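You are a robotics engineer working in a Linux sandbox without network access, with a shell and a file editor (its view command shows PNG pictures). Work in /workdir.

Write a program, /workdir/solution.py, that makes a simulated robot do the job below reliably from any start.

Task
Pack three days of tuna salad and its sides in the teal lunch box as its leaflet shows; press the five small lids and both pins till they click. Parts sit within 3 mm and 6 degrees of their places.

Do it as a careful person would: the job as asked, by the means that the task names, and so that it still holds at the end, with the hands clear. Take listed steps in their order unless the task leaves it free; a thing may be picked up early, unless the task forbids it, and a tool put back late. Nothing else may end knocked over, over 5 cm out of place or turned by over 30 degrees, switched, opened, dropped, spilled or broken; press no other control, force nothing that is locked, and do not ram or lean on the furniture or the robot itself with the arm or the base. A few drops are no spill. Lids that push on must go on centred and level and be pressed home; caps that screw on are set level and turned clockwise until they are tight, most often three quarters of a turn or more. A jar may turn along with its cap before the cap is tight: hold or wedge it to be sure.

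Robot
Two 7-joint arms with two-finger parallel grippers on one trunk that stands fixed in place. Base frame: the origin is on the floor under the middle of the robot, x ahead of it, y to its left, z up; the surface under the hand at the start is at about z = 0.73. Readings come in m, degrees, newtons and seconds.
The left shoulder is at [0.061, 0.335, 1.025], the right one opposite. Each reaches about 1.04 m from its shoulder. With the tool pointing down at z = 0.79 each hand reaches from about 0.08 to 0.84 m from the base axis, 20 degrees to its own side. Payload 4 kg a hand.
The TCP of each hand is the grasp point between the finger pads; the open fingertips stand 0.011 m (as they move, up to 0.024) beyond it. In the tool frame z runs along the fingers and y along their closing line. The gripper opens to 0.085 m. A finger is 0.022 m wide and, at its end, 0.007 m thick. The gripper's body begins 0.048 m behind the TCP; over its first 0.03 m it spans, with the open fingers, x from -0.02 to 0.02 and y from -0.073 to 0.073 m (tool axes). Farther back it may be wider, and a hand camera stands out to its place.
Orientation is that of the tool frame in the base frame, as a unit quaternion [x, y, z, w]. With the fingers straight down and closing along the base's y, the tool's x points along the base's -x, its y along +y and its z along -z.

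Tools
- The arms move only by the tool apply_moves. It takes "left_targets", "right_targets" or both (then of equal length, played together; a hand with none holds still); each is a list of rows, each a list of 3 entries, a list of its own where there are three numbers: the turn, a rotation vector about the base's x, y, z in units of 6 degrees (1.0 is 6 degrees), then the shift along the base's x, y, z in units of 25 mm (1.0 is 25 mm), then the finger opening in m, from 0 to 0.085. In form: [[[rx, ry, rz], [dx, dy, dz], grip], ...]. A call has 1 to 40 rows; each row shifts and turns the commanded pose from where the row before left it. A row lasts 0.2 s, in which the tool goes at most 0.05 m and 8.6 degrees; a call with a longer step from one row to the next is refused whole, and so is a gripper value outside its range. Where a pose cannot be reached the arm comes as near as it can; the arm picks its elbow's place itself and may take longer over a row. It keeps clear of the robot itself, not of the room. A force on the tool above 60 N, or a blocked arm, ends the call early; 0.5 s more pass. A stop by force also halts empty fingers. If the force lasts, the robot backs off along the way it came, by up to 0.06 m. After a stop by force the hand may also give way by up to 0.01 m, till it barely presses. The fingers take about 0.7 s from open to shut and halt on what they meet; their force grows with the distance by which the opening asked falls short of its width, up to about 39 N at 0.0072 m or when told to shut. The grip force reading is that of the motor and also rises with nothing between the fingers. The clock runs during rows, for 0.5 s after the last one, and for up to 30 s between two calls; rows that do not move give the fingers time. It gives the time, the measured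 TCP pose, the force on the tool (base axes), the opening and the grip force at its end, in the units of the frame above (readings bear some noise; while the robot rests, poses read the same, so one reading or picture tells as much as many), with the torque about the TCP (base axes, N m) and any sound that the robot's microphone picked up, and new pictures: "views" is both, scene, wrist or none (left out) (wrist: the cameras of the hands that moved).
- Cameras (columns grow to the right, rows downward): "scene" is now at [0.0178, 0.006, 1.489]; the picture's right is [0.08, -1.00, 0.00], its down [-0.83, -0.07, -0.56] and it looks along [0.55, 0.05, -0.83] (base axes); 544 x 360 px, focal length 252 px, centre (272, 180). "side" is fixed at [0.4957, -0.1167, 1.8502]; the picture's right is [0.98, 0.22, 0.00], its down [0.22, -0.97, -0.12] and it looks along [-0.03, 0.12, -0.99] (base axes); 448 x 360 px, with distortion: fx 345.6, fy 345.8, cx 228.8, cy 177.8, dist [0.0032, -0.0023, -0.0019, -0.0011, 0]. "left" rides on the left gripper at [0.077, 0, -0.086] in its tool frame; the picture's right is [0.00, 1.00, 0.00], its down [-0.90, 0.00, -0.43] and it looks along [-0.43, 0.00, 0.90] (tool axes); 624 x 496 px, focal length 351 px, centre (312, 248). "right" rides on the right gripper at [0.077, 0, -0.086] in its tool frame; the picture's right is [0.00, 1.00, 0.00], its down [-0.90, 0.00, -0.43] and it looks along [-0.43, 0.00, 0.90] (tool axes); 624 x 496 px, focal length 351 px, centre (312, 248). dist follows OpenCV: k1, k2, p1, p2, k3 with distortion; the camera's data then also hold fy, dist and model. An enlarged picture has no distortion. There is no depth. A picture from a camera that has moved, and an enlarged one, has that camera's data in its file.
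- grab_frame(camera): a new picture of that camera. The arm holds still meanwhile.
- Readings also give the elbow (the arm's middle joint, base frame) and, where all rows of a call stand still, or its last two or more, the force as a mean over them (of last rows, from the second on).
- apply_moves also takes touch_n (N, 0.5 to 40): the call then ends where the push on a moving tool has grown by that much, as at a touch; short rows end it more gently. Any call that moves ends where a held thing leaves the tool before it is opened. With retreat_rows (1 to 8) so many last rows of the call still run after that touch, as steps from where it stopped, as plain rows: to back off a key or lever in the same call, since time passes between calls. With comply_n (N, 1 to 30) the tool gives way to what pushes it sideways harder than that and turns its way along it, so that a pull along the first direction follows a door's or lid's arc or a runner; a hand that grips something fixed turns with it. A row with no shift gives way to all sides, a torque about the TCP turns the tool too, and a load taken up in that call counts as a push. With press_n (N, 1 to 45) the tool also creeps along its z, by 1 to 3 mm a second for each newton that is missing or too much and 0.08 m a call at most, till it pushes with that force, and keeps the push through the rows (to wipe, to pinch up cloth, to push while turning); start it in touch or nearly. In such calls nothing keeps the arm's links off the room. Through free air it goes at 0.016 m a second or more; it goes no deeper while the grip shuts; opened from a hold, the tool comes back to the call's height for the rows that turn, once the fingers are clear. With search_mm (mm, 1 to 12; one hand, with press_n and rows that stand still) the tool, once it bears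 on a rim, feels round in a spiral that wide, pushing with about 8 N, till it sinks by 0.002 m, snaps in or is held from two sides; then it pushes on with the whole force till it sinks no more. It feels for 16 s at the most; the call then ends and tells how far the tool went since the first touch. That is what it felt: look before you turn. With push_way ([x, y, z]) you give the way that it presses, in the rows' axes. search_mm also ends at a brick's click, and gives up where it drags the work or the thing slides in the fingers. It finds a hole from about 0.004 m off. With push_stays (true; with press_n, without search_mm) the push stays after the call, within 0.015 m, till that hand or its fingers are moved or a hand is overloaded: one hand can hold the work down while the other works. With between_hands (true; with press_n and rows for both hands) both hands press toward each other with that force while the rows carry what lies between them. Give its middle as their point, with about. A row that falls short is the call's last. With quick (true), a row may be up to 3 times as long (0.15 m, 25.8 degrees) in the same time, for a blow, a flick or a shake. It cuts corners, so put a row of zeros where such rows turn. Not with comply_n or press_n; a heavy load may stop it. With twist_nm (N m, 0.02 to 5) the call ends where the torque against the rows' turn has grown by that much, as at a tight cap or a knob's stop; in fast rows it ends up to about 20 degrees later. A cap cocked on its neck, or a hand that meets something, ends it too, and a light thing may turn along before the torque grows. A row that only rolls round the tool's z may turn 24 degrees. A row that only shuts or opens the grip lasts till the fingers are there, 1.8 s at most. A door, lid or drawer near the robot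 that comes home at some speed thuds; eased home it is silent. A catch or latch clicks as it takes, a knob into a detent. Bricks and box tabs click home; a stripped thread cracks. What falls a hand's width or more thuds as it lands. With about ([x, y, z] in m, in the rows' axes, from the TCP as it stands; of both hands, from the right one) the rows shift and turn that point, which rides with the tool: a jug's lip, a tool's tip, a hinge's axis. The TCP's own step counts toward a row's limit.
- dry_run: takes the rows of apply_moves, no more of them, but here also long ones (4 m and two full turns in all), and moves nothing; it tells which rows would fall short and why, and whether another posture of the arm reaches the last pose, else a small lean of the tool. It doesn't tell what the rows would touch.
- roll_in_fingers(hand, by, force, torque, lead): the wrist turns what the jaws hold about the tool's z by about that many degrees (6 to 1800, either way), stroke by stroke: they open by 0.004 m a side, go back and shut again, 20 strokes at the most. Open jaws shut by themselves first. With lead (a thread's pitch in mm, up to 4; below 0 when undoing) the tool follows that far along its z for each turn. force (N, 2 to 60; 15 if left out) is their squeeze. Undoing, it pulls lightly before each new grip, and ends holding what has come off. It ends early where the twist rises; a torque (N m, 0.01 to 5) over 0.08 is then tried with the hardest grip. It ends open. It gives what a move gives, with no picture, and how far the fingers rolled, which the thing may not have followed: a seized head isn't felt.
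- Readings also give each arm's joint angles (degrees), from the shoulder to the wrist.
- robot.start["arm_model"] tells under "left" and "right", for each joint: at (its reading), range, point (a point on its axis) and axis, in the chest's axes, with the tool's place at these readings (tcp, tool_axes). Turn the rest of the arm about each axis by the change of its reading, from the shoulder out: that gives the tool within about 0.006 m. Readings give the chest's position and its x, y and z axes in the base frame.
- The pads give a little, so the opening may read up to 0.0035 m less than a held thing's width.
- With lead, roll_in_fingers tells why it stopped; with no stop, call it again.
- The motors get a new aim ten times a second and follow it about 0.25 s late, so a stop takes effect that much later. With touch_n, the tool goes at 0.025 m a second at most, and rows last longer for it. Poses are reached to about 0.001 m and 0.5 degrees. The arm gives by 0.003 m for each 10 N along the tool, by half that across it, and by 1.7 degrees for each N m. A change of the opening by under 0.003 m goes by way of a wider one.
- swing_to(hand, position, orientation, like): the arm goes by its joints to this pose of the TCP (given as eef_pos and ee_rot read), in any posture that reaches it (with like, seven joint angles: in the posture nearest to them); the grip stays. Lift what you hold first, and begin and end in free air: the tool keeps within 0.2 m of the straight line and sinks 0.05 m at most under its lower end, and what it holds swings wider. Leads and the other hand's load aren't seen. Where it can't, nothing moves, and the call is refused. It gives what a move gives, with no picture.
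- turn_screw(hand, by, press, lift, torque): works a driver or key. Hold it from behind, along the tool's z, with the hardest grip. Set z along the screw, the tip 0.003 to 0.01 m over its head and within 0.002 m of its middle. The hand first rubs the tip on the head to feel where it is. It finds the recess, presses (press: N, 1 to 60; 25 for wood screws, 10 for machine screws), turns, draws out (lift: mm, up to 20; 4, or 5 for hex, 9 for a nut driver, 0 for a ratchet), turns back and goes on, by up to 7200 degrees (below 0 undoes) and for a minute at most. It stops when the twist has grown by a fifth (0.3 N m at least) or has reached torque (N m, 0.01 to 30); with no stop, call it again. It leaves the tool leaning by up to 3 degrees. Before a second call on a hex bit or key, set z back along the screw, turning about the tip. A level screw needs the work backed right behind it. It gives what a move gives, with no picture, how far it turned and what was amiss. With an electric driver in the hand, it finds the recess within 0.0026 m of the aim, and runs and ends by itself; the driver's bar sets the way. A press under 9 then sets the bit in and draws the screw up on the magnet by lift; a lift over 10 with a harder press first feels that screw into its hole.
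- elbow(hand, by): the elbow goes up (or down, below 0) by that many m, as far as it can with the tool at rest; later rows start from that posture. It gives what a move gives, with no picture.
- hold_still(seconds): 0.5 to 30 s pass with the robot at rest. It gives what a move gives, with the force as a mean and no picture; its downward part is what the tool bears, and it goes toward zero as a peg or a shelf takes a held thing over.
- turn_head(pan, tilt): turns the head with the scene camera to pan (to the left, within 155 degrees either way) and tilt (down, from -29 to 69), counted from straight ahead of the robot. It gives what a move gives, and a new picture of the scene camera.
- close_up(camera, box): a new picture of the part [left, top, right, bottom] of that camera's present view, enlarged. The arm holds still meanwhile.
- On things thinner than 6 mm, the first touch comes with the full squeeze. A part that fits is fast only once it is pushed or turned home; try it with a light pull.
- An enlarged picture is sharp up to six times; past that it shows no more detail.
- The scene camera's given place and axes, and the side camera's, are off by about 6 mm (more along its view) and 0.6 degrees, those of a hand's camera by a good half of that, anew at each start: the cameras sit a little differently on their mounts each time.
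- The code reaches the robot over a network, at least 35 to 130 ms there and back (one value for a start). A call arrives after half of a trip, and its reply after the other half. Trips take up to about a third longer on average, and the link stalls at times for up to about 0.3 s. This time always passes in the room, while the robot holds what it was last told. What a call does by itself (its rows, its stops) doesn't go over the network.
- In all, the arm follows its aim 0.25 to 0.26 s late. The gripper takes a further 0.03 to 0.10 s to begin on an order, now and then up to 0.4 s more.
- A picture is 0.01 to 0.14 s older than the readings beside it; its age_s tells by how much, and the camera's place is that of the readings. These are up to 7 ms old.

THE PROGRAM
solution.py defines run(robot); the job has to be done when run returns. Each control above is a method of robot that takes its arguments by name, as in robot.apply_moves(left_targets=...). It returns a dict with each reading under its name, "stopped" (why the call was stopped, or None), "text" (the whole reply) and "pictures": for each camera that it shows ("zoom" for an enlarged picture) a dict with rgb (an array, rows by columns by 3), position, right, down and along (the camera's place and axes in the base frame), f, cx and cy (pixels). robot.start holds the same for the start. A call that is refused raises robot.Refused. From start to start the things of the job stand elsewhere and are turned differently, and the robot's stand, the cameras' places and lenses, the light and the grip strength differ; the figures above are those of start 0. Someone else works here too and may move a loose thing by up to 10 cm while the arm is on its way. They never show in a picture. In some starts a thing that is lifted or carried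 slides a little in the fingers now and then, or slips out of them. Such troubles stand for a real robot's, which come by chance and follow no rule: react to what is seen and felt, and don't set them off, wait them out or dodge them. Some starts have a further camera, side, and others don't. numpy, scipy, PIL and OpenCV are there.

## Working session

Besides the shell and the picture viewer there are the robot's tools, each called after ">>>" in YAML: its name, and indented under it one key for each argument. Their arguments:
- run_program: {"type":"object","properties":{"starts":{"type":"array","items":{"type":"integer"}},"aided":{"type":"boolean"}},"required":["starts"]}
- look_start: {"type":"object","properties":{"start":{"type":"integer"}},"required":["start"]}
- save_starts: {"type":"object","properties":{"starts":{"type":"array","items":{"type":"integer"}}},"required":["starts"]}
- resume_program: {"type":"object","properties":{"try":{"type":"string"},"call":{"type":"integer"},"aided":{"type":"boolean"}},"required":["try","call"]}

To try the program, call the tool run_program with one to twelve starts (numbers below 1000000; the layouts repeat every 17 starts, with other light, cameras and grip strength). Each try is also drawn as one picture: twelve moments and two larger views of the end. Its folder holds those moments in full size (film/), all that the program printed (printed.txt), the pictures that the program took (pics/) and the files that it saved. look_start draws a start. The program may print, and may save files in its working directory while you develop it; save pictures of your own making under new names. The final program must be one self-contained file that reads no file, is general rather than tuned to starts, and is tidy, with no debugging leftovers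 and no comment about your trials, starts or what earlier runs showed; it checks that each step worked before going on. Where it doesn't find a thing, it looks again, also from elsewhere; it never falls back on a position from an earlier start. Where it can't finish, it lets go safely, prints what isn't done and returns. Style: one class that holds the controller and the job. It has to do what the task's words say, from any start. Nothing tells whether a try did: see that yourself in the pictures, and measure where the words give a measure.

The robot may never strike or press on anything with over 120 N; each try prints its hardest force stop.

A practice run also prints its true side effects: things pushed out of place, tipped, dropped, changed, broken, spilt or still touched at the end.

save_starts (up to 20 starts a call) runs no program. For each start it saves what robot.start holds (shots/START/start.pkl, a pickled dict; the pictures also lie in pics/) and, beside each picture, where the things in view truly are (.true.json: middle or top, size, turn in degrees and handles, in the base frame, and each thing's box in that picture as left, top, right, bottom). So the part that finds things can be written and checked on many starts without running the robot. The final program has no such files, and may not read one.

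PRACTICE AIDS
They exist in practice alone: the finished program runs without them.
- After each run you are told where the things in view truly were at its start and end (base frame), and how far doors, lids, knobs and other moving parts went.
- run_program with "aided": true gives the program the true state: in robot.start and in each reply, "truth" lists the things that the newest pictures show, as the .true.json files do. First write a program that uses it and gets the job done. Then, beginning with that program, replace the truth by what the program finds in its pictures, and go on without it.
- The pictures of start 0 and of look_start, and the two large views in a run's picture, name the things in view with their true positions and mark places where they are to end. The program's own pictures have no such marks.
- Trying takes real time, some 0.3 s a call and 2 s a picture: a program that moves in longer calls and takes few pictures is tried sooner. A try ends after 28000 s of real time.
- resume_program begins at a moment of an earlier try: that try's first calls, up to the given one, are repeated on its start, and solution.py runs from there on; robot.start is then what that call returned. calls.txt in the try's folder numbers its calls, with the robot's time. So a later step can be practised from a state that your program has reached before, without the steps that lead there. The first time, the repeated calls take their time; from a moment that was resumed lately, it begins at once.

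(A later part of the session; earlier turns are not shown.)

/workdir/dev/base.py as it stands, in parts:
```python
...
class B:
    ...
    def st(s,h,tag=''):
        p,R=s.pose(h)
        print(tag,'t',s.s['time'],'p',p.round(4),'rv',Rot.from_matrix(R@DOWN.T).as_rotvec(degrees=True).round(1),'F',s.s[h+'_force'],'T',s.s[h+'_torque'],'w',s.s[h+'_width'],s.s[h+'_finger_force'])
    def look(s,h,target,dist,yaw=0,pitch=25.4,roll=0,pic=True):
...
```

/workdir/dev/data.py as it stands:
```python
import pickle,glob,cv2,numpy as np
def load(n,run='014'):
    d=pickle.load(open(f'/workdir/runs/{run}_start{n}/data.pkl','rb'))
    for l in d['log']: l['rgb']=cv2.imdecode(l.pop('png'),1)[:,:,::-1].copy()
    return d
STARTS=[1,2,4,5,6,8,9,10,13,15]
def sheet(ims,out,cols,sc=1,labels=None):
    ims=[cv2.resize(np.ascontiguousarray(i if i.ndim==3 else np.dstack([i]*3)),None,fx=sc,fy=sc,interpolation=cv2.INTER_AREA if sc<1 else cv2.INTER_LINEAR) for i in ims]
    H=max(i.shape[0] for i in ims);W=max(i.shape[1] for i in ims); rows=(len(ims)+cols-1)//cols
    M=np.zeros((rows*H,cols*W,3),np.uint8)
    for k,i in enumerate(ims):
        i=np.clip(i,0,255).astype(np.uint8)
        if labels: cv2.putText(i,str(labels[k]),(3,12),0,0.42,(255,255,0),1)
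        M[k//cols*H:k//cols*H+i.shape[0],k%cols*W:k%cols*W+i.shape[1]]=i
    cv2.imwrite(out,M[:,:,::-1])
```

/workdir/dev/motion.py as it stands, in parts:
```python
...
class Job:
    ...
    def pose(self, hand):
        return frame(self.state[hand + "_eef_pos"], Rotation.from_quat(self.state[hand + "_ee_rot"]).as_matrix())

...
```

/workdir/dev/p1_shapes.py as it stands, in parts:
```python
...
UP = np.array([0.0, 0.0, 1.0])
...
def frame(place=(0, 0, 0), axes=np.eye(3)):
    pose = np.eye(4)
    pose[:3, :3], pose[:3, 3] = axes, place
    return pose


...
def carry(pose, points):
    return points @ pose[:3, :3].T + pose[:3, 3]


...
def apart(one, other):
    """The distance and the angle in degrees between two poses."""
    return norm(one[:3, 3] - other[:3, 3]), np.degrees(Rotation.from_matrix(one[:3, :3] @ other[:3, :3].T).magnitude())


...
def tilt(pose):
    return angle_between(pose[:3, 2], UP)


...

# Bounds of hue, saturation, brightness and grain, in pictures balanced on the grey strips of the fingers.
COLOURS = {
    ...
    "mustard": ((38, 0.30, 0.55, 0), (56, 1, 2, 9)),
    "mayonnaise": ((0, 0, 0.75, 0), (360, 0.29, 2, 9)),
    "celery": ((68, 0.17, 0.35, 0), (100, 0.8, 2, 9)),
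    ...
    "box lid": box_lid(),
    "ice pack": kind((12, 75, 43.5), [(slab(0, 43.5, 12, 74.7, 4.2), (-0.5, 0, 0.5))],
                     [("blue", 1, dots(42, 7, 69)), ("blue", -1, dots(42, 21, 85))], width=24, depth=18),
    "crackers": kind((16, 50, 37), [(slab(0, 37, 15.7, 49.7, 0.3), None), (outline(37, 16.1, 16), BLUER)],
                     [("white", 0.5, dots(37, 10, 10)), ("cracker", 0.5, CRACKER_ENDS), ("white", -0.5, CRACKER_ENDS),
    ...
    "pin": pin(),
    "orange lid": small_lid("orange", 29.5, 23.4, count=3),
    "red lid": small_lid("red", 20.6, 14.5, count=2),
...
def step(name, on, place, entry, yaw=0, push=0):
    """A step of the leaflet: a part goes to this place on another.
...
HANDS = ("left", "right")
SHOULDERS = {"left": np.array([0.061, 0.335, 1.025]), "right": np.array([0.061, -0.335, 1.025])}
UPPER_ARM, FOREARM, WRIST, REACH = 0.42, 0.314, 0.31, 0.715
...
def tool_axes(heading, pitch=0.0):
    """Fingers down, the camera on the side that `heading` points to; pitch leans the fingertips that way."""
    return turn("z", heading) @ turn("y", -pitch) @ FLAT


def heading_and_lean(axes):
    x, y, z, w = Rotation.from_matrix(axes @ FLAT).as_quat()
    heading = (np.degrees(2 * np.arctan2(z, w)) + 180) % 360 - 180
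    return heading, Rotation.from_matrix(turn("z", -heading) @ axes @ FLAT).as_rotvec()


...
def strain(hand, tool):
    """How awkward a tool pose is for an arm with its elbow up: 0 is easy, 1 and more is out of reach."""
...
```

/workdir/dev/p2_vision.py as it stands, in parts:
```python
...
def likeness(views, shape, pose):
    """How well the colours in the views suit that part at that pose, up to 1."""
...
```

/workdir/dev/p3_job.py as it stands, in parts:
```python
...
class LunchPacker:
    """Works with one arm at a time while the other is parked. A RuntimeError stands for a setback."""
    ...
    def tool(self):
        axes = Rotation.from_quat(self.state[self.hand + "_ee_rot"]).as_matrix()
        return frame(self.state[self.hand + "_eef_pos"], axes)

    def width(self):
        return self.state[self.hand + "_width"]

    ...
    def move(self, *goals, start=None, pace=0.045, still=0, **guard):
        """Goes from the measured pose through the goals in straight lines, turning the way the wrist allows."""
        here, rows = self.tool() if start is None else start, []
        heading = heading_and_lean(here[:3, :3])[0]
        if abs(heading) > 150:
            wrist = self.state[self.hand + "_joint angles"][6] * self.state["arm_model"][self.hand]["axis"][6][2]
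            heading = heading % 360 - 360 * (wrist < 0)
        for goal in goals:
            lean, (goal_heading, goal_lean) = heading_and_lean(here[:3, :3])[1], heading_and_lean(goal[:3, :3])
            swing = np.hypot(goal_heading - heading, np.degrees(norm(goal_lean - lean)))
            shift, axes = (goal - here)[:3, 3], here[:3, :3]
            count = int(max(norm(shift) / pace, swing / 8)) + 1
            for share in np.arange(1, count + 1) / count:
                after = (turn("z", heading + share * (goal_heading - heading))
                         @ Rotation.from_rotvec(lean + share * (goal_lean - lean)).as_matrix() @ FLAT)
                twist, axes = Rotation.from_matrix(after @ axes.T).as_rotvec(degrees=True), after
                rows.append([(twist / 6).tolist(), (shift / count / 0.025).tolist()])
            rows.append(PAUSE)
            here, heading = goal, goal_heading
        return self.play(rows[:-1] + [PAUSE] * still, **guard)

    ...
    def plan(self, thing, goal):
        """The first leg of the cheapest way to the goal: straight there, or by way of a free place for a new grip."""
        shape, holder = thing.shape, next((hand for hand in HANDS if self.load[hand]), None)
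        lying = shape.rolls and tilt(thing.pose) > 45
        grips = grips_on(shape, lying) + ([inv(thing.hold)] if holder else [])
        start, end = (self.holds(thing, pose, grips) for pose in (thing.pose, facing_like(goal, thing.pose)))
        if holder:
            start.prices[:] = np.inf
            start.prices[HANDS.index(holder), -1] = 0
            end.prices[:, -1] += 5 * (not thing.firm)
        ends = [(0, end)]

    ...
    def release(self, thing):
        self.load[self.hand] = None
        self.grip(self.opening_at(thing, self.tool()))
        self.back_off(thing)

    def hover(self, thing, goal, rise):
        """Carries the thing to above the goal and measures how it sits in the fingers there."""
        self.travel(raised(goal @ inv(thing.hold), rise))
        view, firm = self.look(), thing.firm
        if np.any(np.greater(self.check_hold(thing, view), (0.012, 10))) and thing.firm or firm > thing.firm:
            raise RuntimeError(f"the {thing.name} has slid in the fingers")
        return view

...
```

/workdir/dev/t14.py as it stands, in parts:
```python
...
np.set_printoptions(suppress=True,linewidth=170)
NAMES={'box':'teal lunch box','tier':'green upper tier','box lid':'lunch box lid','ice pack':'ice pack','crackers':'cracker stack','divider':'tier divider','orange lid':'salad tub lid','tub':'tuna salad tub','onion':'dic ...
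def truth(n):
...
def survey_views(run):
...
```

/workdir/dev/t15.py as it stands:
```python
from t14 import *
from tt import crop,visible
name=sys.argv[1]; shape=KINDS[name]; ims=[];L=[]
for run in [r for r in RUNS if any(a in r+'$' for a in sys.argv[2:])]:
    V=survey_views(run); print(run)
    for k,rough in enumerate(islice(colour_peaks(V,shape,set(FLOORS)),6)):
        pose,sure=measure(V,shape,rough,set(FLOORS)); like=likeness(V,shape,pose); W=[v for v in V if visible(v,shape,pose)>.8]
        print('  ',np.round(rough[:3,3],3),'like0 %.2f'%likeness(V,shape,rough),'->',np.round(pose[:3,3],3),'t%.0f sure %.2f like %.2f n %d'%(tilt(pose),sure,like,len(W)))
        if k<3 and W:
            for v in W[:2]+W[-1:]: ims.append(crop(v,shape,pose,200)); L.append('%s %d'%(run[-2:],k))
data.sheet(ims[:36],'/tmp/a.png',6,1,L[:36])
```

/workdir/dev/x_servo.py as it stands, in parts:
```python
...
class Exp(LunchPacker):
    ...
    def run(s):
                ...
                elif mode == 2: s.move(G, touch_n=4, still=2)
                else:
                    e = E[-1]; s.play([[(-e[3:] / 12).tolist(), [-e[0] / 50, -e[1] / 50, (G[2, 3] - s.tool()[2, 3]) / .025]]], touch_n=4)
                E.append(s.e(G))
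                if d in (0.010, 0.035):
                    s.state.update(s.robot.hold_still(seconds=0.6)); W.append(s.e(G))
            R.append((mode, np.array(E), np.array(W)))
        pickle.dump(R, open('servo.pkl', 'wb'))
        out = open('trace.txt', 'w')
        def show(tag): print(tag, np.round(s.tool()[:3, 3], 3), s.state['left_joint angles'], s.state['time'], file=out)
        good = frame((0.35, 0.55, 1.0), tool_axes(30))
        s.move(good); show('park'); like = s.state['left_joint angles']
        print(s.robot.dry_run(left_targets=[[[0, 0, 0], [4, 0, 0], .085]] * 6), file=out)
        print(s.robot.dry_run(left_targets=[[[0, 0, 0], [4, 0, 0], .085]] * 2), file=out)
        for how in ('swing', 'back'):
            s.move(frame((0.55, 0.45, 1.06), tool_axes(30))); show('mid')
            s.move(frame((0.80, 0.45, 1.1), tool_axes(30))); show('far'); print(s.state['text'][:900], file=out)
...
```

```bash
cd /workdir/dev; cat > debug.py <<'EOF'


import pickle, time, traceback, builtins
NAMES={'box':'teal lunch box','tier':'green upper tier','box lid':'lunch box lid','ice pack':'ice pack','crackers':'cracker stack','divider':'tier divider','orange lid':'salad tub lid','tub':'tuna salad tub','onion':'diced onion pot','celery':'diced celery pot','mustard':'mustard pot','mayonnaise':'mayonnaise pot'}
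np.set_printoptions(suppress=True, linewidth=200)
TRACE = []
def say(*a): TRACE.append(' '.join(map(str, a)))
def print(*a):
    say('!!', *a)
    if sum(l.startswith('!!') for l in TRACE) < 7 or not a[0].startswith('Trying'): builtins.print(' '.join(map(str, a))[:170])
def _mm(v): return np.round(np.asarray(v) * 1000, 1).tolist()
def _pp(p):
    h, l = heading_and_lean(p[:3, :3]); return '%s h%.0f l%.0f' % (np.round(p[:3, 3], 3).tolist(), h, np.degrees(norm(l)))
_fit = fit_edges
LAST = []
def fit_edges(views, edges, pose, *a, **k):
    r = _fit(views, edges, pose, *a, **k); LAST.append((views, pose, r)); del LAST[:-40]; return r
class Spy:
    def __init__(s, robot, job): s._r, s._j, s.start, s.Refused, s.n = robot, job, robot.start, robot.Refused, 0
    def __getattr__(s, name):
        def call(**k):
            s.n += 1; r = getattr(s._r, name)(**k)
            if r.get('truth'): s._j.truth = r['truth']
            if r.get('heard') or r.get('stopped'): say('      call', s.n, 'heard', r.get('heard'), '|', (r.get('stopped') or '')[:150], '| F', r.get(s._j.hand + '_force'))
            extra = [q for q in r if 'reach' in q or 'short' in q]
            if extra: say('      call', s.n, [(q, r[q]) for q in extra])
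            return r
        return call
class Dbg(LunchPacker):
    def __init__(s, robot):
        s.truth, s.log, s.nview = [], [], 0
        super().__init__(Spy(robot, s))
    def err(s, t):
        c = carry(t.pose, UP * t.shape.height / 2)
        T = [np.subtract(c, q['centre']) for q in s.truth if q['name'] == NAMES.get(t.name)]
        return 'err %s' % _mm(min(T, key=norm)) if T and norm(min(T, key=norm)) < 0.03 else ''
    def look(s):
        v = super().look(); s.nview += 1; v.no = s.nview; return v
    def keep(s, tag, t, views, before, after, sure):
        s.log.append(dict(tag=tag, name=t.name, before=before, after=after, sure=sure, truth=s.truth, time=s.state['time'], call=s.robot.n, things=[(t.name, t.pose, t.known, t in s.stack) for t in s.things], views=[
            dict(no=v.no, hand=v.hand, jpg=cv2.imencode('.jpg', v.rgb[:, :, ::-1], [1, 95])[1], clear=cv2.imencode('.png', v.clear)[1], pose=v.pose, tool=v.tool, f=v.f, centre=v.centre, gain=s.gains[v.hand], opening=v.opening) for v in views]))
        return len(s.log) - 1
    def identify(s, views, *a, **k):
        lost = [t for t in s.things if not t.known]; t0 = time.time()
        super().identify(views, *a, **k)
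        k = s.keep('survey', s.things[0], views, None, [(t.name, t.pose) for t in s.things], 0)
        say('#%d identify %.0fs' % (k, time.time() - t0), '; '.join('%s %s t%.0f' % (t.name, np.round(t.pose[:3, 3], 3).tolist(), tilt(t.pose)) if t.known else t.name + ' MISSING' for t in sorted(lost, key=lambda t: (t.known, t.known and tilt(t.pose) < 1))))
    def map_table(s):
        super().map_table(); say('mapped', s.state['time'], len(s.clutter), s.floors)
        s.log.append(dict(tag='map', clutter=s.clutter, board=s.board, things=[(t.name, t.pose) for t in s.things]))
    def refit(s, t, views):
        before = t.pose; off = super().refit(t, views); V, _, (pose, sure) = LAST[-1]
        say('   #%d refit %s sure %.2f like %.2f d %s tilt %.1f %s' % (s.keep('refit', t, V, before, pose, sure), t.name, sure, likeness(V, t.shape, pose), _mm((pose - before)[:3, 3]), tilt(pose), s.err(t)))
        return off
    def check_hold(s, t, view):
        before = t.hold; LAST.clear(); r = super().check_hold(t, view); d = t.hold @ inv(before); sure = max(l[2][1] for l in LAST)
        say('   #%d hold %s sure %.2f%s d %s rot %s %s' % (s.keep('hold', t, [view], view.tool @ before, view.tool @ t.hold, sure), t.name, sure, ' WIDE' * (len(LAST) > 4), _mm(d[:3, 3]), np.round(Rotation.from_matrix(d[:3, :3]).as_rotvec(degrees=True), 1).tolist(), s.err(t)))
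        return r
    def plan(s, t, goal):
        t0 = time.time(); leg = super().plan(t, goal)
        say('  plan %s %s %s -> %s %s (%.1fs) t=%.0f' % (t.name, leg.hand, _pp(leg.start @ leg.grip) if leg.start is not None else '-', _pp(leg.end @ leg.grip), 'FINAL' if leg.final else 'rest', time.time() - t0, s.state['time']))
        return leg
    def route(s, goal):
        r = super().route(goal)
        if s.load[s.hand]: say('    carry at %.3f' % max(p[2, 3] for p in r))
        return r
    def travel(s, goal):
        try: super().travel(goal)
        finally:
            d, a = apart(s.tool(), goal)
            if d > 0.007 or a > 2: say('   SHORT travel %.1fmm %.1fdeg' % (d * 1000, a), s.hand, _pp(goal), 'at', _pp(s.tool()), 'strain %.2f' % strain(s.hand, goal), s.state[s.hand + '_joint angles'], 'w', s.width())
    def grip(s, opening):
        super().grip(opening)
        if not opening: say('    width', s.width(), s.state[s.hand + '_finger_force'])
    def lower(s, t, goal, step):
        ok = super().lower(t, goal, step)
        say('    lower', ok, _mm((t.pose - goal)[:3, 3]), 'F', s.state[s.hand + '_force'], 'clicked', t.clicked)
        return ok
    def pack(s, step):
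        say('STEP', step.name, 't=%.0f' % s.state['time'], 'call', s.robot.n)
        super().pack(step)
        t = s.stack[-1]; say('  done', t.name, 'in box frame', _mm((inv(s.stack[0].pose) @ t.pose)[:3, 3]))
def run(robot):
    job = Dbg(robot)
    try: job.run()
    except Exception: builtins.print(traceback.format_exc()[-600:]); say(traceback.format_exc())
    say('END t=%.0f' % job.state['time'], 'pictures', job.nview, 'cpu %.0f' % time.process_time())
    open('trace.txt', 'w').write('\n'.join(TRACE) + '\n')
    pickle.dump(job.log, open('log.pkl', 'wb'))
EOF
cat > t8.py <<'EOF'
# offline: real survey pictures, ideal robot, mocked near vision.  t8.py RUN...
import t14,sys,os,time,pickle
exec(''.join(open('/workdir/dev/'+f).read() for f in('p1_shapes.py','p2_vision.py','p3_job.py','debug.py')))
class Fake:
    class Refused(Exception): pass
    def __init__(s):
        s.P={'left':frame((0.53,0.12,1.02),tool_axes(180)),'right':frame((0.5,-0.35,1.04),tool_axes(-180))}; s.w=dict.fromkeys(HANDS,0.085); s.t=0; s.job=None; s.cur=None; s.worst=0
        s.start=dict(s.read(),arm_model={h:dict(axis=[[0,0,1]]*7) for h in HANDS})
    def read(s):
        r=dict(stopped=None,time=s.t)
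        for h in HANDS: r.update({h+'_eef_pos':s.P[h][:3,3].copy(),h+'_ee_rot':Rotation.from_matrix(s.P[h][:3,:3]).as_quat(),h+'_width':s.w[h],h+'_force':0,h+'_finger_force':0,h+'_joint angles':[heading_and_lean(s.P[h][:3,:3])[0]]*7})
        return r
    def apply_moves(s,touch_n=None,**k):
        (key,rows),=k.items(); h=key[:-8]; s.t+=0.6
        for r,d,g in rows:
            assert norm(r)*6<8.6 and norm(d)*0.025<0.05 and 0<=g<=0.085
            s.P[h]=frame(s.P[h][:3,3]+np.multiply(d,0.025),Rotation.from_rotvec(np.multiply(r,6),degrees=True).as_matrix()@s.P[h][:3,:3]); s.t+=max(0.2,norm(d) if touch_n else 0)
            s.w[h]=max(g,s.cur.shape.width if s.cur else 0); span=norm(s.P[h][:3,3]-WRIST*s.P[h][:3,2]-SHOULDERS[h]); s.worst=max(s.worst,span)
            if span>0.726: say('!! SPAN',span,_pp(s.P[h]))
        return s.read()
class Off(Dbg):
    def survey(s,hands,shift=(0,0)): return t14.survey_views(s.n)
    def develop(s,v): return v
    def keep(s,*a): return 0
    def map_table(s):
        global calibrate
        f='/tmp/map%s.pkl'%s.n; calibrate=lambda V:(s.mounts,s.gains)
        if not os.path.exists(f):
            super().map_table()
            pickle.dump(([t.pose for t in s.things],s.board,s.clutter,s.floors),open(f,'wb'))
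        P,s.board,s.clutter,s.floors=pickle.load(open(f,'rb'))
        for t,p in zip(s.things,P): t.pose,t.known=p,True
    def look(s): s.nview+=1; return None
    def refit(s,t,v): return 0
    def check_hold(s,t,v): return 0,0
    def grip(s,o): LunchPacker.grip(s,o)
    def pick(s,t,g): s.robot._r.cur=t; super().pick(t,g); 
    def opening_at(s,t,tool): r=super().opening_at(t,tool); TRACE[-1]+=' o%.0f'%((r-t.shape.width)*1000); return r
    def route(s,goal):
        r=LunchPacker.route(s,goal)
        if s.load[s.hand]: TRACE[-1]+=' z%.2f'%max(p[2,3] for p in r)
        return r
    def lower(s,t,goal,entry): s.move(goal@inv(t.hold),touch_n=4); t.clicked=t.shape.clicks; return True
    def set_down(s,t,goal): s.hover(t,goal,0.025); s.move(goal@inv(t.hold)); s.release(t)
    def pack(s,step): LunchPacker.pack(s,step)
def one(n):
    TRACE.clear(); r=Fake(); j=Off(r); j.n=n; j.run(); return '===== %s t=%.0f views %d calls %d span %.3f\n'%(n,j.state['time'],j.nview,j.robot.n,r.worst)+'\n'.join(TRACE)
if __name__=='__main__':
    from multiprocessing import Pool
    cv2.setNumThreads(1)
    for s in Pool(2).imap(one,[r for r in t14.RUNS if any(a in r+'$' for a in sys.argv[1:])]): builtins.print(s,flush=True)
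EOF
sed -i "s/return LunchPacker(SimpleNamespace(start=.*/return LunchPacker(SimpleNamespace(start={}))/" t14.py
export OMP_NUM_THREADS=1; python3 t14.py | sed -e 's/ r(.*//' ; python3 t8.py 016_start25 016_start21 | cut -c1-170
```

```text
014_start1 22s med 0.55 p(0.352,-0.020,0.744,t0) p(0.352,0.030,0.744,t0)
014_start2 22s med 0.57 p(0.402,-0.119,0.744,t0) p(0.402,-0.070,0.745,t0)
014_start4 28s med 0.53 p(0.452,-0.120,0.744,t0) p(0.452,-0.070,0.745,t0)
014_start5 31s med 0.64 p(0.441,-0.014,0.744,t0) p(0.442,-0.064,0.745,t0)
014_start6 30s med 0.57 OFF divider 2.9 [0.38  0.183 0.765] p(0.398,-0.009,0.743,t0) p(0.399,-0.059,0.745,t0)
014_start8 31s med 0.75 p(0.442,-0.108,0.744,t0) p(0.442,-0.059,0.744,t0)
014_start9 31s med 0.48 p(0.402,0.030,0.744,t0) p(0.402,-0.020,0.743,t0)
014_start10 32s med 0.57 OFF box lid 4.9 [0.352 0.515 0.758] p(0.302,0.080,0.744,t0) p(0.302,0.031,0.745,t0)
014_start13 34s med 0.50 MISSING tier MISSING box lid p(0.352,0.128,0.745,t0) p(0.352,0.078,0.744,t0)
014_start15 28s med 0.69 p(0.403,-0.077,0.746,t0) p(0.403,-0.027,0.745,t0)
016_start17 35s med 0.72 p(0.402,-0.070,0.745,t0) p(0.402,-0.120,0.744,t0)
016_start18 33s med 0.41 p(0.352,0.030,0.744,t0) p(0.352,-0.020,0.744,t0)
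016_start19 32s med 0.51 p(0.402,-0.120,0.745,t0) p(0.402,-0.070,0.744,t0)
016_start21 30s med 0.42 p(0.452,-0.070,0.745,t0) p(0.452,-0.120,0.744,t0)
016_start22 38s med 0.56 p(0.441,-0.014,0.745,t0) p(0.442,-0.064,0.745,t0)
016_start23 34s med 0.71 p(0.398,-0.009,0.743,t0) p(0.399,-0.059,0.744,t0)
016_start25 39s med 0.61 p(0.442,-0.058,0.745,t0) p(0.442,-0.108,0.745,t0)
016_start27 34s med 0.32 p(0.302,0.080,0.745,t0) p(0.302,0.030,0.744,t0)multiprocessing.pool.RemoteTraceback: 
"""
Traceback (most recent call last):
  File "/workdir/dev/t8.py", line 47, in one
    TRACE.clear(); r=Fake(); j=Off(r); j.n=n; j.run(); return '===== %s t=%.0f views %d calls %d span %.3f\n'%(n,j.state['time'],j.nview,j.robot.n,r.worst)+'\n'.join(TRACE)
                                              ~~~~~^^
  File "<string>", line 1176, in run
  File "/workdir/dev/t8.py", line 45, in pack
    def pack(s,step): LunchPacker.pack(s,step)
                      ~~~~~~~~~~~~~~~~^^^^^^^^
  File "<string>", line 1146, in pack
  File "<string>", line 1248, in plan
  File "<string>", line 1005, in plan
  File "<string>", line 355, in grips_on
TypeError: can't multiply sequence by non-int of type 'numpy.bool'
"""

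The above exception was the direct cause of the following exception:

Traceback (most recent call last):
  File "/workdir/dev/t8.py", line 51, in <module>
    for s in Pool(2).imap(one,[r for r in t14.RUNS if any(a in r+'$' for a in sys.argv[1:])]): builtins.print(s,flush=True)
             ~~~~~~~~~~~~^^^^^^^^^^^^^^^^^^^^^^^^^^^^^^^^^^^^^^^^^^^^^^^^^^^^^^^^^^^^^^^^^^^^
TypeError: can't multiply sequence by non-int of type 'numpy.bool'
```

```bash
cd /workdir/dev; sed -i 's/lying = shape.rolls and tilt(thing.pose) > 45/lying = bool(shape.rolls and tilt(thing.pose) > 45)/' p3_job.py; export OMP_NUM_THREADS=1; python3 t15.py tier 014_start13 | head -3;  python3 t15.py "box lid" 014_start13 | head -3; python3 t8.py 016_start25 016_start21 | cut -c1-170
```

```text
014_start13
   [0.572 0.568 0.742] like0 0.97 -> [0.572 0.569 0.742] t0 sure 0.93 like 0.97 n 1
   [0.656 0.54  0.73 ] like0 0.34 -> [0.655 0.538 0.74 ] t2 sure 0.33 like 0.36 n 1
014_start13
   [0.38  0.572 0.742] like0 0.84 -> [0.377 0.574 0.742] t0 sure 0.89 like 0.78 n 1
   [0.544 0.508 0.73 ] like0 0.50 -> [0.543 0.497 0.732] t2 sure 0.33 like 0.38 n 1
===== 016_start21 t=460 views 63 calls 196 span 0.729
  plan ice pack left [0.538, 0.12, 0.792] h-90 l0 -> [0.689, 0.095, 0.797] h-90 l0 FINAL (0.1s) t=0 o9 z0.92 o5
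  plan tub right [0.698, -0.146, 0.786] h-36 l10 -> [0.627, 0.156, 0.791] h54 l10 FINAL (1.3s) t=17 o9 z0.86 o4
  plan tub right [0.791, -0.239, 0.773] h81 l33 -> [0.474, 0.243, 0.785] h90 l33 rest (4.4s) t=41 o9 z0.90 o9
  plan tub left [0.474, 0.25, 0.787] h-81 l0 -> [0.628, 0.095, 0.792] h-45 l0 FINAL (1.4s) t=59 o9 z0.86 o7
  plan tub right [0.592, -0.379, 0.775] h-72 l0 -> [0.628, 0.032, 0.792] h54 l0 FINAL (1.2s) t=81 o9 z0.86 o4
  plan orange lid left [0.581, -0.084, 0.763] h-108 l0 -> [0.628, 0.158, 0.803] h-54 l0 FINAL (1.3s) t=104 o9 z0.84 o4
  plan orange lid right [0.607, -0.178, 0.764] h0 l10 -> [0.626, 0.093, 0.804] h45 l10 FINAL (1.3s) t=124 o9 z0.84 o4
  plan orange lid right [0.61, -0.266, 0.763] h-54 l0 -> [0.628, 0.032, 0.803] h-54 l0 FINAL (1.2s) t=143 o9 z0.84 o4
  plan tier left [0.6, 0.457, 0.788] h-88 l0 -> [0.583, 0.095, 0.84] h-90 l0 FINAL (0.1s) t=166 o9 z0.92 o9
  plan mustard right [0.749, -0.368, 0.763] h-81 l2 -> [0.526, -0.078, 0.776] h-45 l0 rest (9.7s) t=197 o9 z0.84 o9
  plan mustard right [0.535, -0.087, 0.77] h-45 l51 -> [0.624, 0.153, 0.841] h108 l33 FINAL (5.5s) t=215 o9 z0.90
!! SPAN 0.7276292210179347 [0.56, -0.022, 0.898] h-3 l28
!! SPAN 0.7288401896315783 [0.564, -0.011, 0.898] h4 l24
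!! SPAN 0.7270994534886226 [0.568, -0.0, 0.899] h11 l20 o6
  plan mayonnaise left [0.674, -0.074, 0.786] h-63 l10 -> [0.681, 0.159, 0.844] h54 l10 FINAL (1.0s) t=234 o9 z0.90 o6
  plan red lid left [0.405, -0.196, 0.761] h-17 l34 -> [0.621, 0.161, 0.853] h54 l0 FINAL (1.0s) t=259 o9 z0.89 o4
  plan red lid left [0.489, -0.241, 0.767] h-90 l10 -> [0.681, 0.158, 0.854] h54 l10 FINAL (1.1s) t=275 o9 z0.89 o4
  plan onion right [0.68, -0.251, 0.786] h-36 l0 -> [0.621, 0.029, 0.844] h-54 l0 FINAL (1.1s) t=294 o9 z0.90 o6
  plan celery left [0.466, -0.328, 0.773] h-81 l20 -> [0.68, 0.034, 0.843] h-54 l20 FINAL (1.2s) t=315 o9 z0.90 o7
  plan divider left [0.48, 0.125, 0.795] h-90 l0 -> [0.652, 0.128, 0.849] h-0 l0 FINAL (0.1s) t=338 o9 z0.91 o6
  plan divider left [0.44, 0.125, 0.795] h-90 l0 -> [0.652, 0.062, 0.849] h-0 l0 FINAL (0.1s) t=355 o9 z0.91 o9
  plan crackers left [0.482, -0.005, 0.793] h-0 l0 -> [0.652, 0.095, 0.851] h-0 l0 FINAL (0.1s) t=372 o9 z0.91 o4
  plan box lid left [0.48, 0.415, 0.784] h-78 l0 -> [0.652, 0.095, 0.877] h-90 l0 FINAL (0.1s) t=393 o9 z0.91 o9
  plan pin left [0.453, -0.066, 0.832] h-99 l10 -> [0.652, 0.208, 0.874] h-90 l10 FINAL (1.7s) t=417 o9 z0.96 o5
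  plan pin right [0.451, -0.123, 0.832] h81 l10 -> [0.652, -0.017, 0.874] h90 l10 FINAL (1.1s) t=434 o9 z0.96 o5
!! The lunch box is packed and pinned shut.
The lunch box is packed and pinned shut.
===== 016_start25 t=580 views 73 calls 244 span 0.713
#0 identify 35s tub [0.769, -0.181, 0.737] t17; celery [0.707, -0.333, 0.743] t81; box [0.679, 0.128, 0.742] t0; tier [0.661, 0.383, 0.742] t0; box lid [0.489, 0.382, 0.7
mapped 0 6751 (np.float64(0.73), np.float64(0.742))
  plan ice pack left [0.526, 0.137, 0.791] h-90 l20 -> [0.716, 0.135, 0.796] h-87 l20 FINAL (0.1s) t=0 o9 z0.94 o5
  plan tub right [0.719, -0.097, 0.786] h-0 l10 -> [0.566, -0.003, 0.786] h-18 l10 rest (3.8s) t=18 o9 z0.85 o9
  plan tub left [0.568, -0.004, 0.787] h-18 l0 -> [0.651, 0.189, 0.792] h-51 l0 FINAL (1.2s) t=38 o9 z0.94 o4
  plan tub right [0.776, -0.179, 0.779] h-17 l18 -> [0.546, 0.052, 0.785] h72 l33 rest (4.0s) t=61 o9 z0.89 o9
  plan tub left [0.548, 0.058, 0.787] h9 l0 -> [0.655, 0.127, 0.792] h-51 l0 FINAL (1.3s) t=81 o9 z0.94 o5
  plan tub right [0.522, -0.371, 0.775] h-72 l0 -> [0.516, -0.148, 0.787] h90 l0 rest (3.5s) t=104 o9 z0.85 o9
  plan tub left [0.516, -0.148, 0.787] h-63 l0 -> [0.658, 0.064, 0.792] h-51 l0 FINAL (1.0s) t=124 o9 z0.86 o4
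  plan orange lid left [0.6, -0.078, 0.763] h-99 l0 -> [0.651, 0.189, 0.803] h-51 l0 FINAL (1.0s) t=147 o9 z0.91 o4
  plan orange lid right [0.6, -0.166, 0.763] h-45 l0 -> [0.59, -0.032, 0.763] h90 l0 rest (2.6s) t=162 o9 z0.82 o9
  plan orange lid left [0.59, -0.032, 0.763] h-63 l0 -> [0.655, 0.127, 0.803] h48 l0 FINAL (0.8s) t=181 o9 z0.87 o4
  plan orange lid right [0.629, -0.371, 0.751] h-18 l0 -> [0.59, -0.032, 0.763] h90 l0 rest (2.7s) t=204 o9 z0.85 o9
  plan orange lid left [0.59, -0.032, 0.763] h18 l0 -> [0.658, 0.064, 0.803] h-51 l0 FINAL (0.9s) t=224 o9 z0.84 o4
  plan tier left [0.592, 0.382, 0.788] h-90 l0 -> [0.61, 0.124, 0.84] h-87 l0 FINAL (0.1s) t=254 o9 z0.94 o9
  plan mustard left [0.434, -0.359, 0.773] h-72 l20 -> [0.64, 0.188, 0.843] h48 l20 FINAL (0.7s) t=279 o9 z0.94 o5
  plan mayonnaise left [0.526, -0.075, 0.786] h-54 l0 -> [0.706, 0.195, 0.844] h57 l0 FINAL (0.8s) t=298 o9 z0.90 o5
  plan red lid left [0.449, -0.181, 0.767] h-99 l0 -> [0.644, 0.192, 0.853] h57 l0 FINAL (0.8s) t=317 o9 z0.92 o4
  plan red lid right [0.579, -0.244, 0.767] h-54 l0 -> [0.572, -0.01, 0.767] h18 l0 rest (3.5s) t=337 o9 z0.84 o9
  plan red lid left [0.572, -0.01, 0.767] h27 l0 -> [0.706, 0.195, 0.853] h57 l0 FINAL (1.2s) t=355 o9 z0.89 o4
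  plan onion right [0.643, -0.24, 0.786] h-54 l0 -> [0.568, -0.004, 0.786] h90 l0 rest (4.3s) t=375 o9 z0.85 o8
  plan onion left [0.568, -0.004, 0.786] h18 l0 -> [0.651, 0.06, 0.844] h-51 l0 FINAL (1.5s) t=395 o9 z0.90 o6
  plan celery right [0.707, -0.37, 0.761] h-82 l37 -> [0.703, 0.07, 0.839] h-33 l45 FINAL (5.5s) t=417 o9 z0.90 o4
  plan divider left [0.468, 0.137, 0.796] h90 l0 -> [0.677, 0.161, 0.849] h3 l0 FINAL (0.1s) t=438 o9 z0.94 o6
  plan divider right [0.428, 0.13, 0.795] h90 l20 -> [0.674, 0.095, 0.848] h3 l20 FINAL (0.1s) t=461 o9 z0.94 o8
  plan crackers left [0.471, 0.007, 0.793] h0 l0 -> [0.679, 0.128, 0.851] h3 l0 FINAL (0.1s) t=484 o9 z0.95 o4
  plan box lid left [0.489, 0.382, 0.784] h-90 l0 -> [0.679, 0.128, 0.877] h-87 l0 FINAL (0.1s) t=512 o9 z0.96 o9
  plan pin left [0.441, -0.055, 0.832] h-81 l10 -> [0.672, 0.24, 0.874] h-87 l10 FINAL (1.2s) t=536 o9 z0.98 o5
  plan pin right [0.435, -0.106, 0.832] h-18 l20 -> [0.684, 0.012, 0.874] h84 l20 FINAL (1.3s) t=554 o9 z0.96 o7
!! The lunch box is packed and pinned shut.
```

```bash
cd /workdir; ls dev; wc -l dev/p*.py; cat dev/mk.sh; cat dev/debug.py
```

```text
base.py
build_views.py
cache.py
cal.pkl
cal.py
cal2.pkl
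collect.py
data.py
debug.py
e1.py
fit.py
lg
mk.sh
mont.py
motion.py
p1_shapes.py
p2_vision.py
p3_job.py
s_tmp.py
show.py
t1.py
t10.py
t11.py
t12.py
t13.py
t14.py
t15.py
t2.py
t3.py
t4.py
t5.py
t6.py
t7.py
t8.py
t9.py
tt.py
vis.py
x_servo.py
  383 dev/p1_shapes.py
  283 dev/p2_vision.py
  522 dev/p3_job.py
 1188 total
#!/bin/bash
# mk.sh [debug files...]  -> /workdir/solution.py
cd /workdir/dev; cat p1_shapes.py p2_vision.py p3_job.py "$@" > ../solution.py; python3 -m pyflakes ../solution.py 2>/dev/null; python3 -c "import ast;ast.parse(open('/workdir/solution.py').read())"


import pickle, time, traceback, builtins
NAMES={'box':'teal lunch box','tier':'green upper tier','box lid':'lunch box lid','ice pack':'ice pack','crackers':'cracker stack','divider':'tier divider','orange lid':'salad tub lid','tub':'tuna salad tub','onion':'diced onion pot','celery':'diced celery pot','mustard':'mustard pot','mayonnaise':'mayonnaise pot'}
np.set_printoptions(suppress=True, linewidth=200)
TRACE = []
def say(*a): TRACE.append(' '.join(map(str, a)))
def print(*a):
    say('!!', *a)
    if sum(l.startswith('!!') for l in TRACE) < 7 or not a[0].startswith('Trying'): builtins.print(' '.join(map(str, a))[:170])
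def _mm(v): return np.round(np.asarray(v) * 1000, 1).tolist()
def _pp(p):
    h, l = heading_and_lean(p[:3, :3]); return '%s h%.0f l%.0f' % (np.round(p[:3, 3], 3).tolist(), h, np.degrees(norm(l)))
_fit = fit_edges
LAST = []
def fit_edges(views, edges, pose, *a, **k):
    r = _fit(views, edges, pose, *a, **k); LAST.append((views, pose, r)); del LAST[:-40]; return r
class Spy:
    def __init__(s, robot, job): s._r, s._j, s.start, s.Refused, s.n = robot, job, robot.start, robot.Refused, 0
    def __getattr__(s, name):
        def call(**k):
            s.n += 1; r = getattr(s._r, name)(**k)
            if r.get('truth'): s._j.truth = r['truth']
            if r.get('heard') or r.get('stopped'): say('      call', s.n, 'heard', r.get('heard'), '|', (r.get('stopped') or '')[:150], '| F', r.get(s._j.hand + '_force'))
            extra = [q for q in r if 'reach' in q or 'short' in q]
            if extra: say('      call', s.n, [(q, r[q]) for q in extra])
            return r
        return call
class Dbg(LunchPacker):
    def __init__(s, robot):
        s.truth, s.log, s.nview = [], [], 0
        super().__init__(Spy(robot, s))
    def err(s, t):
        c = carry(t.pose, UP * t.shape.height / 2)
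        T = [np.subtract(c, q['centre']) for q in s.truth if q['name'] == NAMES.get(t.name)]
        return 'err %s' % _mm(min(T, key=norm)) if T and norm(min(T, key=norm)) < 0.03 else ''
    def look(s):
        v = super().look(); s.nview += 1; v.no = s.nview; return v
    def keep(s, tag, t, views, before, after, sure):
        s.log.append(dict(tag=tag, name=t.name, before=before, after=after, sure=sure, truth=s.truth, time=s.state['time'], call=s.robot.n, things=[(t.name, t.pose, t.known, t in s.stack) for t in s.things], views=[
            dict(no=v.no, hand=v.hand, jpg=cv2.imencode('.jpg', v.rgb[:, :, ::-1], [1, 95])[1], clear=cv2.imencode('.png', v.clear)[1], pose=v.pose, tool=v.tool, f=v.f, centre=v.centre, gain=s.gains[v.hand], opening=v.opening) for v in views]))
        return len(s.log) - 1
    def identify(s, views, *a, **k):
        lost = [t for t in s.things if not t.known]; t0 = time.time()
        super().identify(views, *a, **k)
        k = s.keep('survey', s.things[0], views, None, [(t.name, t.pose) for t in s.things], 0)
        say('#%d identify %.0fs' % (k, time.time() - t0), '; '.join('%s %s t%.0f' % (t.name, np.round(t.pose[:3, 3], 3).tolist(), tilt(t.pose)) if t.known else t.name + ' MISSING' for t in sorted(lost, key=lambda t: (t.known, t.known and tilt(t.pose) < 1))))
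    def map_table(s):
        super().map_table(); say('mapped', s.state['time'], len(s.clutter), s.floors)
        s.log.append(dict(tag='map', clutter=s.clutter, board=s.board, things=[(t.name, t.pose) for t in s.things]))
    def refit(s, t, views):
        before = t.pose; off = super().refit(t, views); V, _, (pose, sure) = LAST[-1]
        say('   #%d refit %s sure %.2f like %.2f d %s tilt %.1f %s' % (s.keep('refit', t, V, before, pose, sure), t.name, sure, likeness(V, t.shape, pose), _mm((pose - before)[:3, 3]), tilt(pose), s.err(t)))
        return off
    def check_hold(s, t, view):
        before = t.hold; LAST.clear(); r = super().check_hold(t, view); d = t.hold @ inv(before); sure = max(l[2][1] for l in LAST)
        say('   #%d hold %s sure %.2f%s d %s rot %s %s' % (s.keep('hold', t, [view], view.tool @ before, view.tool @ t.hold, sure), t.name, sure, ' WIDE' * (len(LAST) > 4), _mm(d[:3, 3]), np.round(Rotation.from_matrix(d[:3, :3]).as_rotvec(degrees=True), 1).tolist(), s.err(t)))
        return r
    def plan(s, t, goal):
        t0 = time.time(); leg = super().plan(t, goal)
        say('  plan %s %s %s -> %s %s (%.1fs) t=%.0f' % (t.name, leg.hand, _pp(leg.start @ leg.grip) if leg.start is not None else '-', _pp(leg.end @ leg.grip), 'FINAL' if leg.final else 'rest', time.time() - t0, s.state['time']))
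        return leg
    def route(s, goal):
        r = super().route(goal)
        if s.load[s.hand]: say('    carry at %.3f' % max(p[2, 3] for p in r))
        return r
    def travel(s, goal):
        try: super().travel(goal)
        finally:
            d, a = apart(s.tool(), goal)
            if d > 0.007 or a > 2: say('   SHORT travel %.1fmm %.1fdeg' % (d * 1000, a), s.hand, _pp(goal), 'at', _pp(s.tool()), 'strain %.2f' % strain(s.hand, goal), s.state[s.hand + '_joint angles'], 'w', s.width())
    def grip(s, opening):
        super().grip(opening)
        if not opening: say('    width', s.width(), s.state[s.hand + '_finger_force'])
    def lower(s, t, goal, step):
        ok = super().lower(t, goal, step)
        say('    lower', ok, _mm((t.pose - goal)[:3, 3]), 'F', s.state[s.hand + '_force'], 'clicked', t.clicked)
        return ok
    def pack(s, step):
        say('STEP', step.name, 't=%.0f' % s.state['time'], 'call', s.robot.n)
        super().pack(step)
        t = s.stack[-1]; say('  done', t.name, 'in box frame', _mm((inv(s.stack[0].pose) @ t.pose)[:3, 3]))
def run(robot):
    job = Dbg(robot)
    try: job.run()
    except Exception: builtins.print(traceback.format_exc()[-600:]); say(traceback.format_exc())
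    say('END t=%.0f' % job.state['time'], 'pictures', job.nview, 'cpu %.0f' % time.process_time())
    open('trace.txt', 'w').write('\n'.join(TRACE) + '\n')
    pickle.dump(job.log, open('log.pkl', 'wb'))
```

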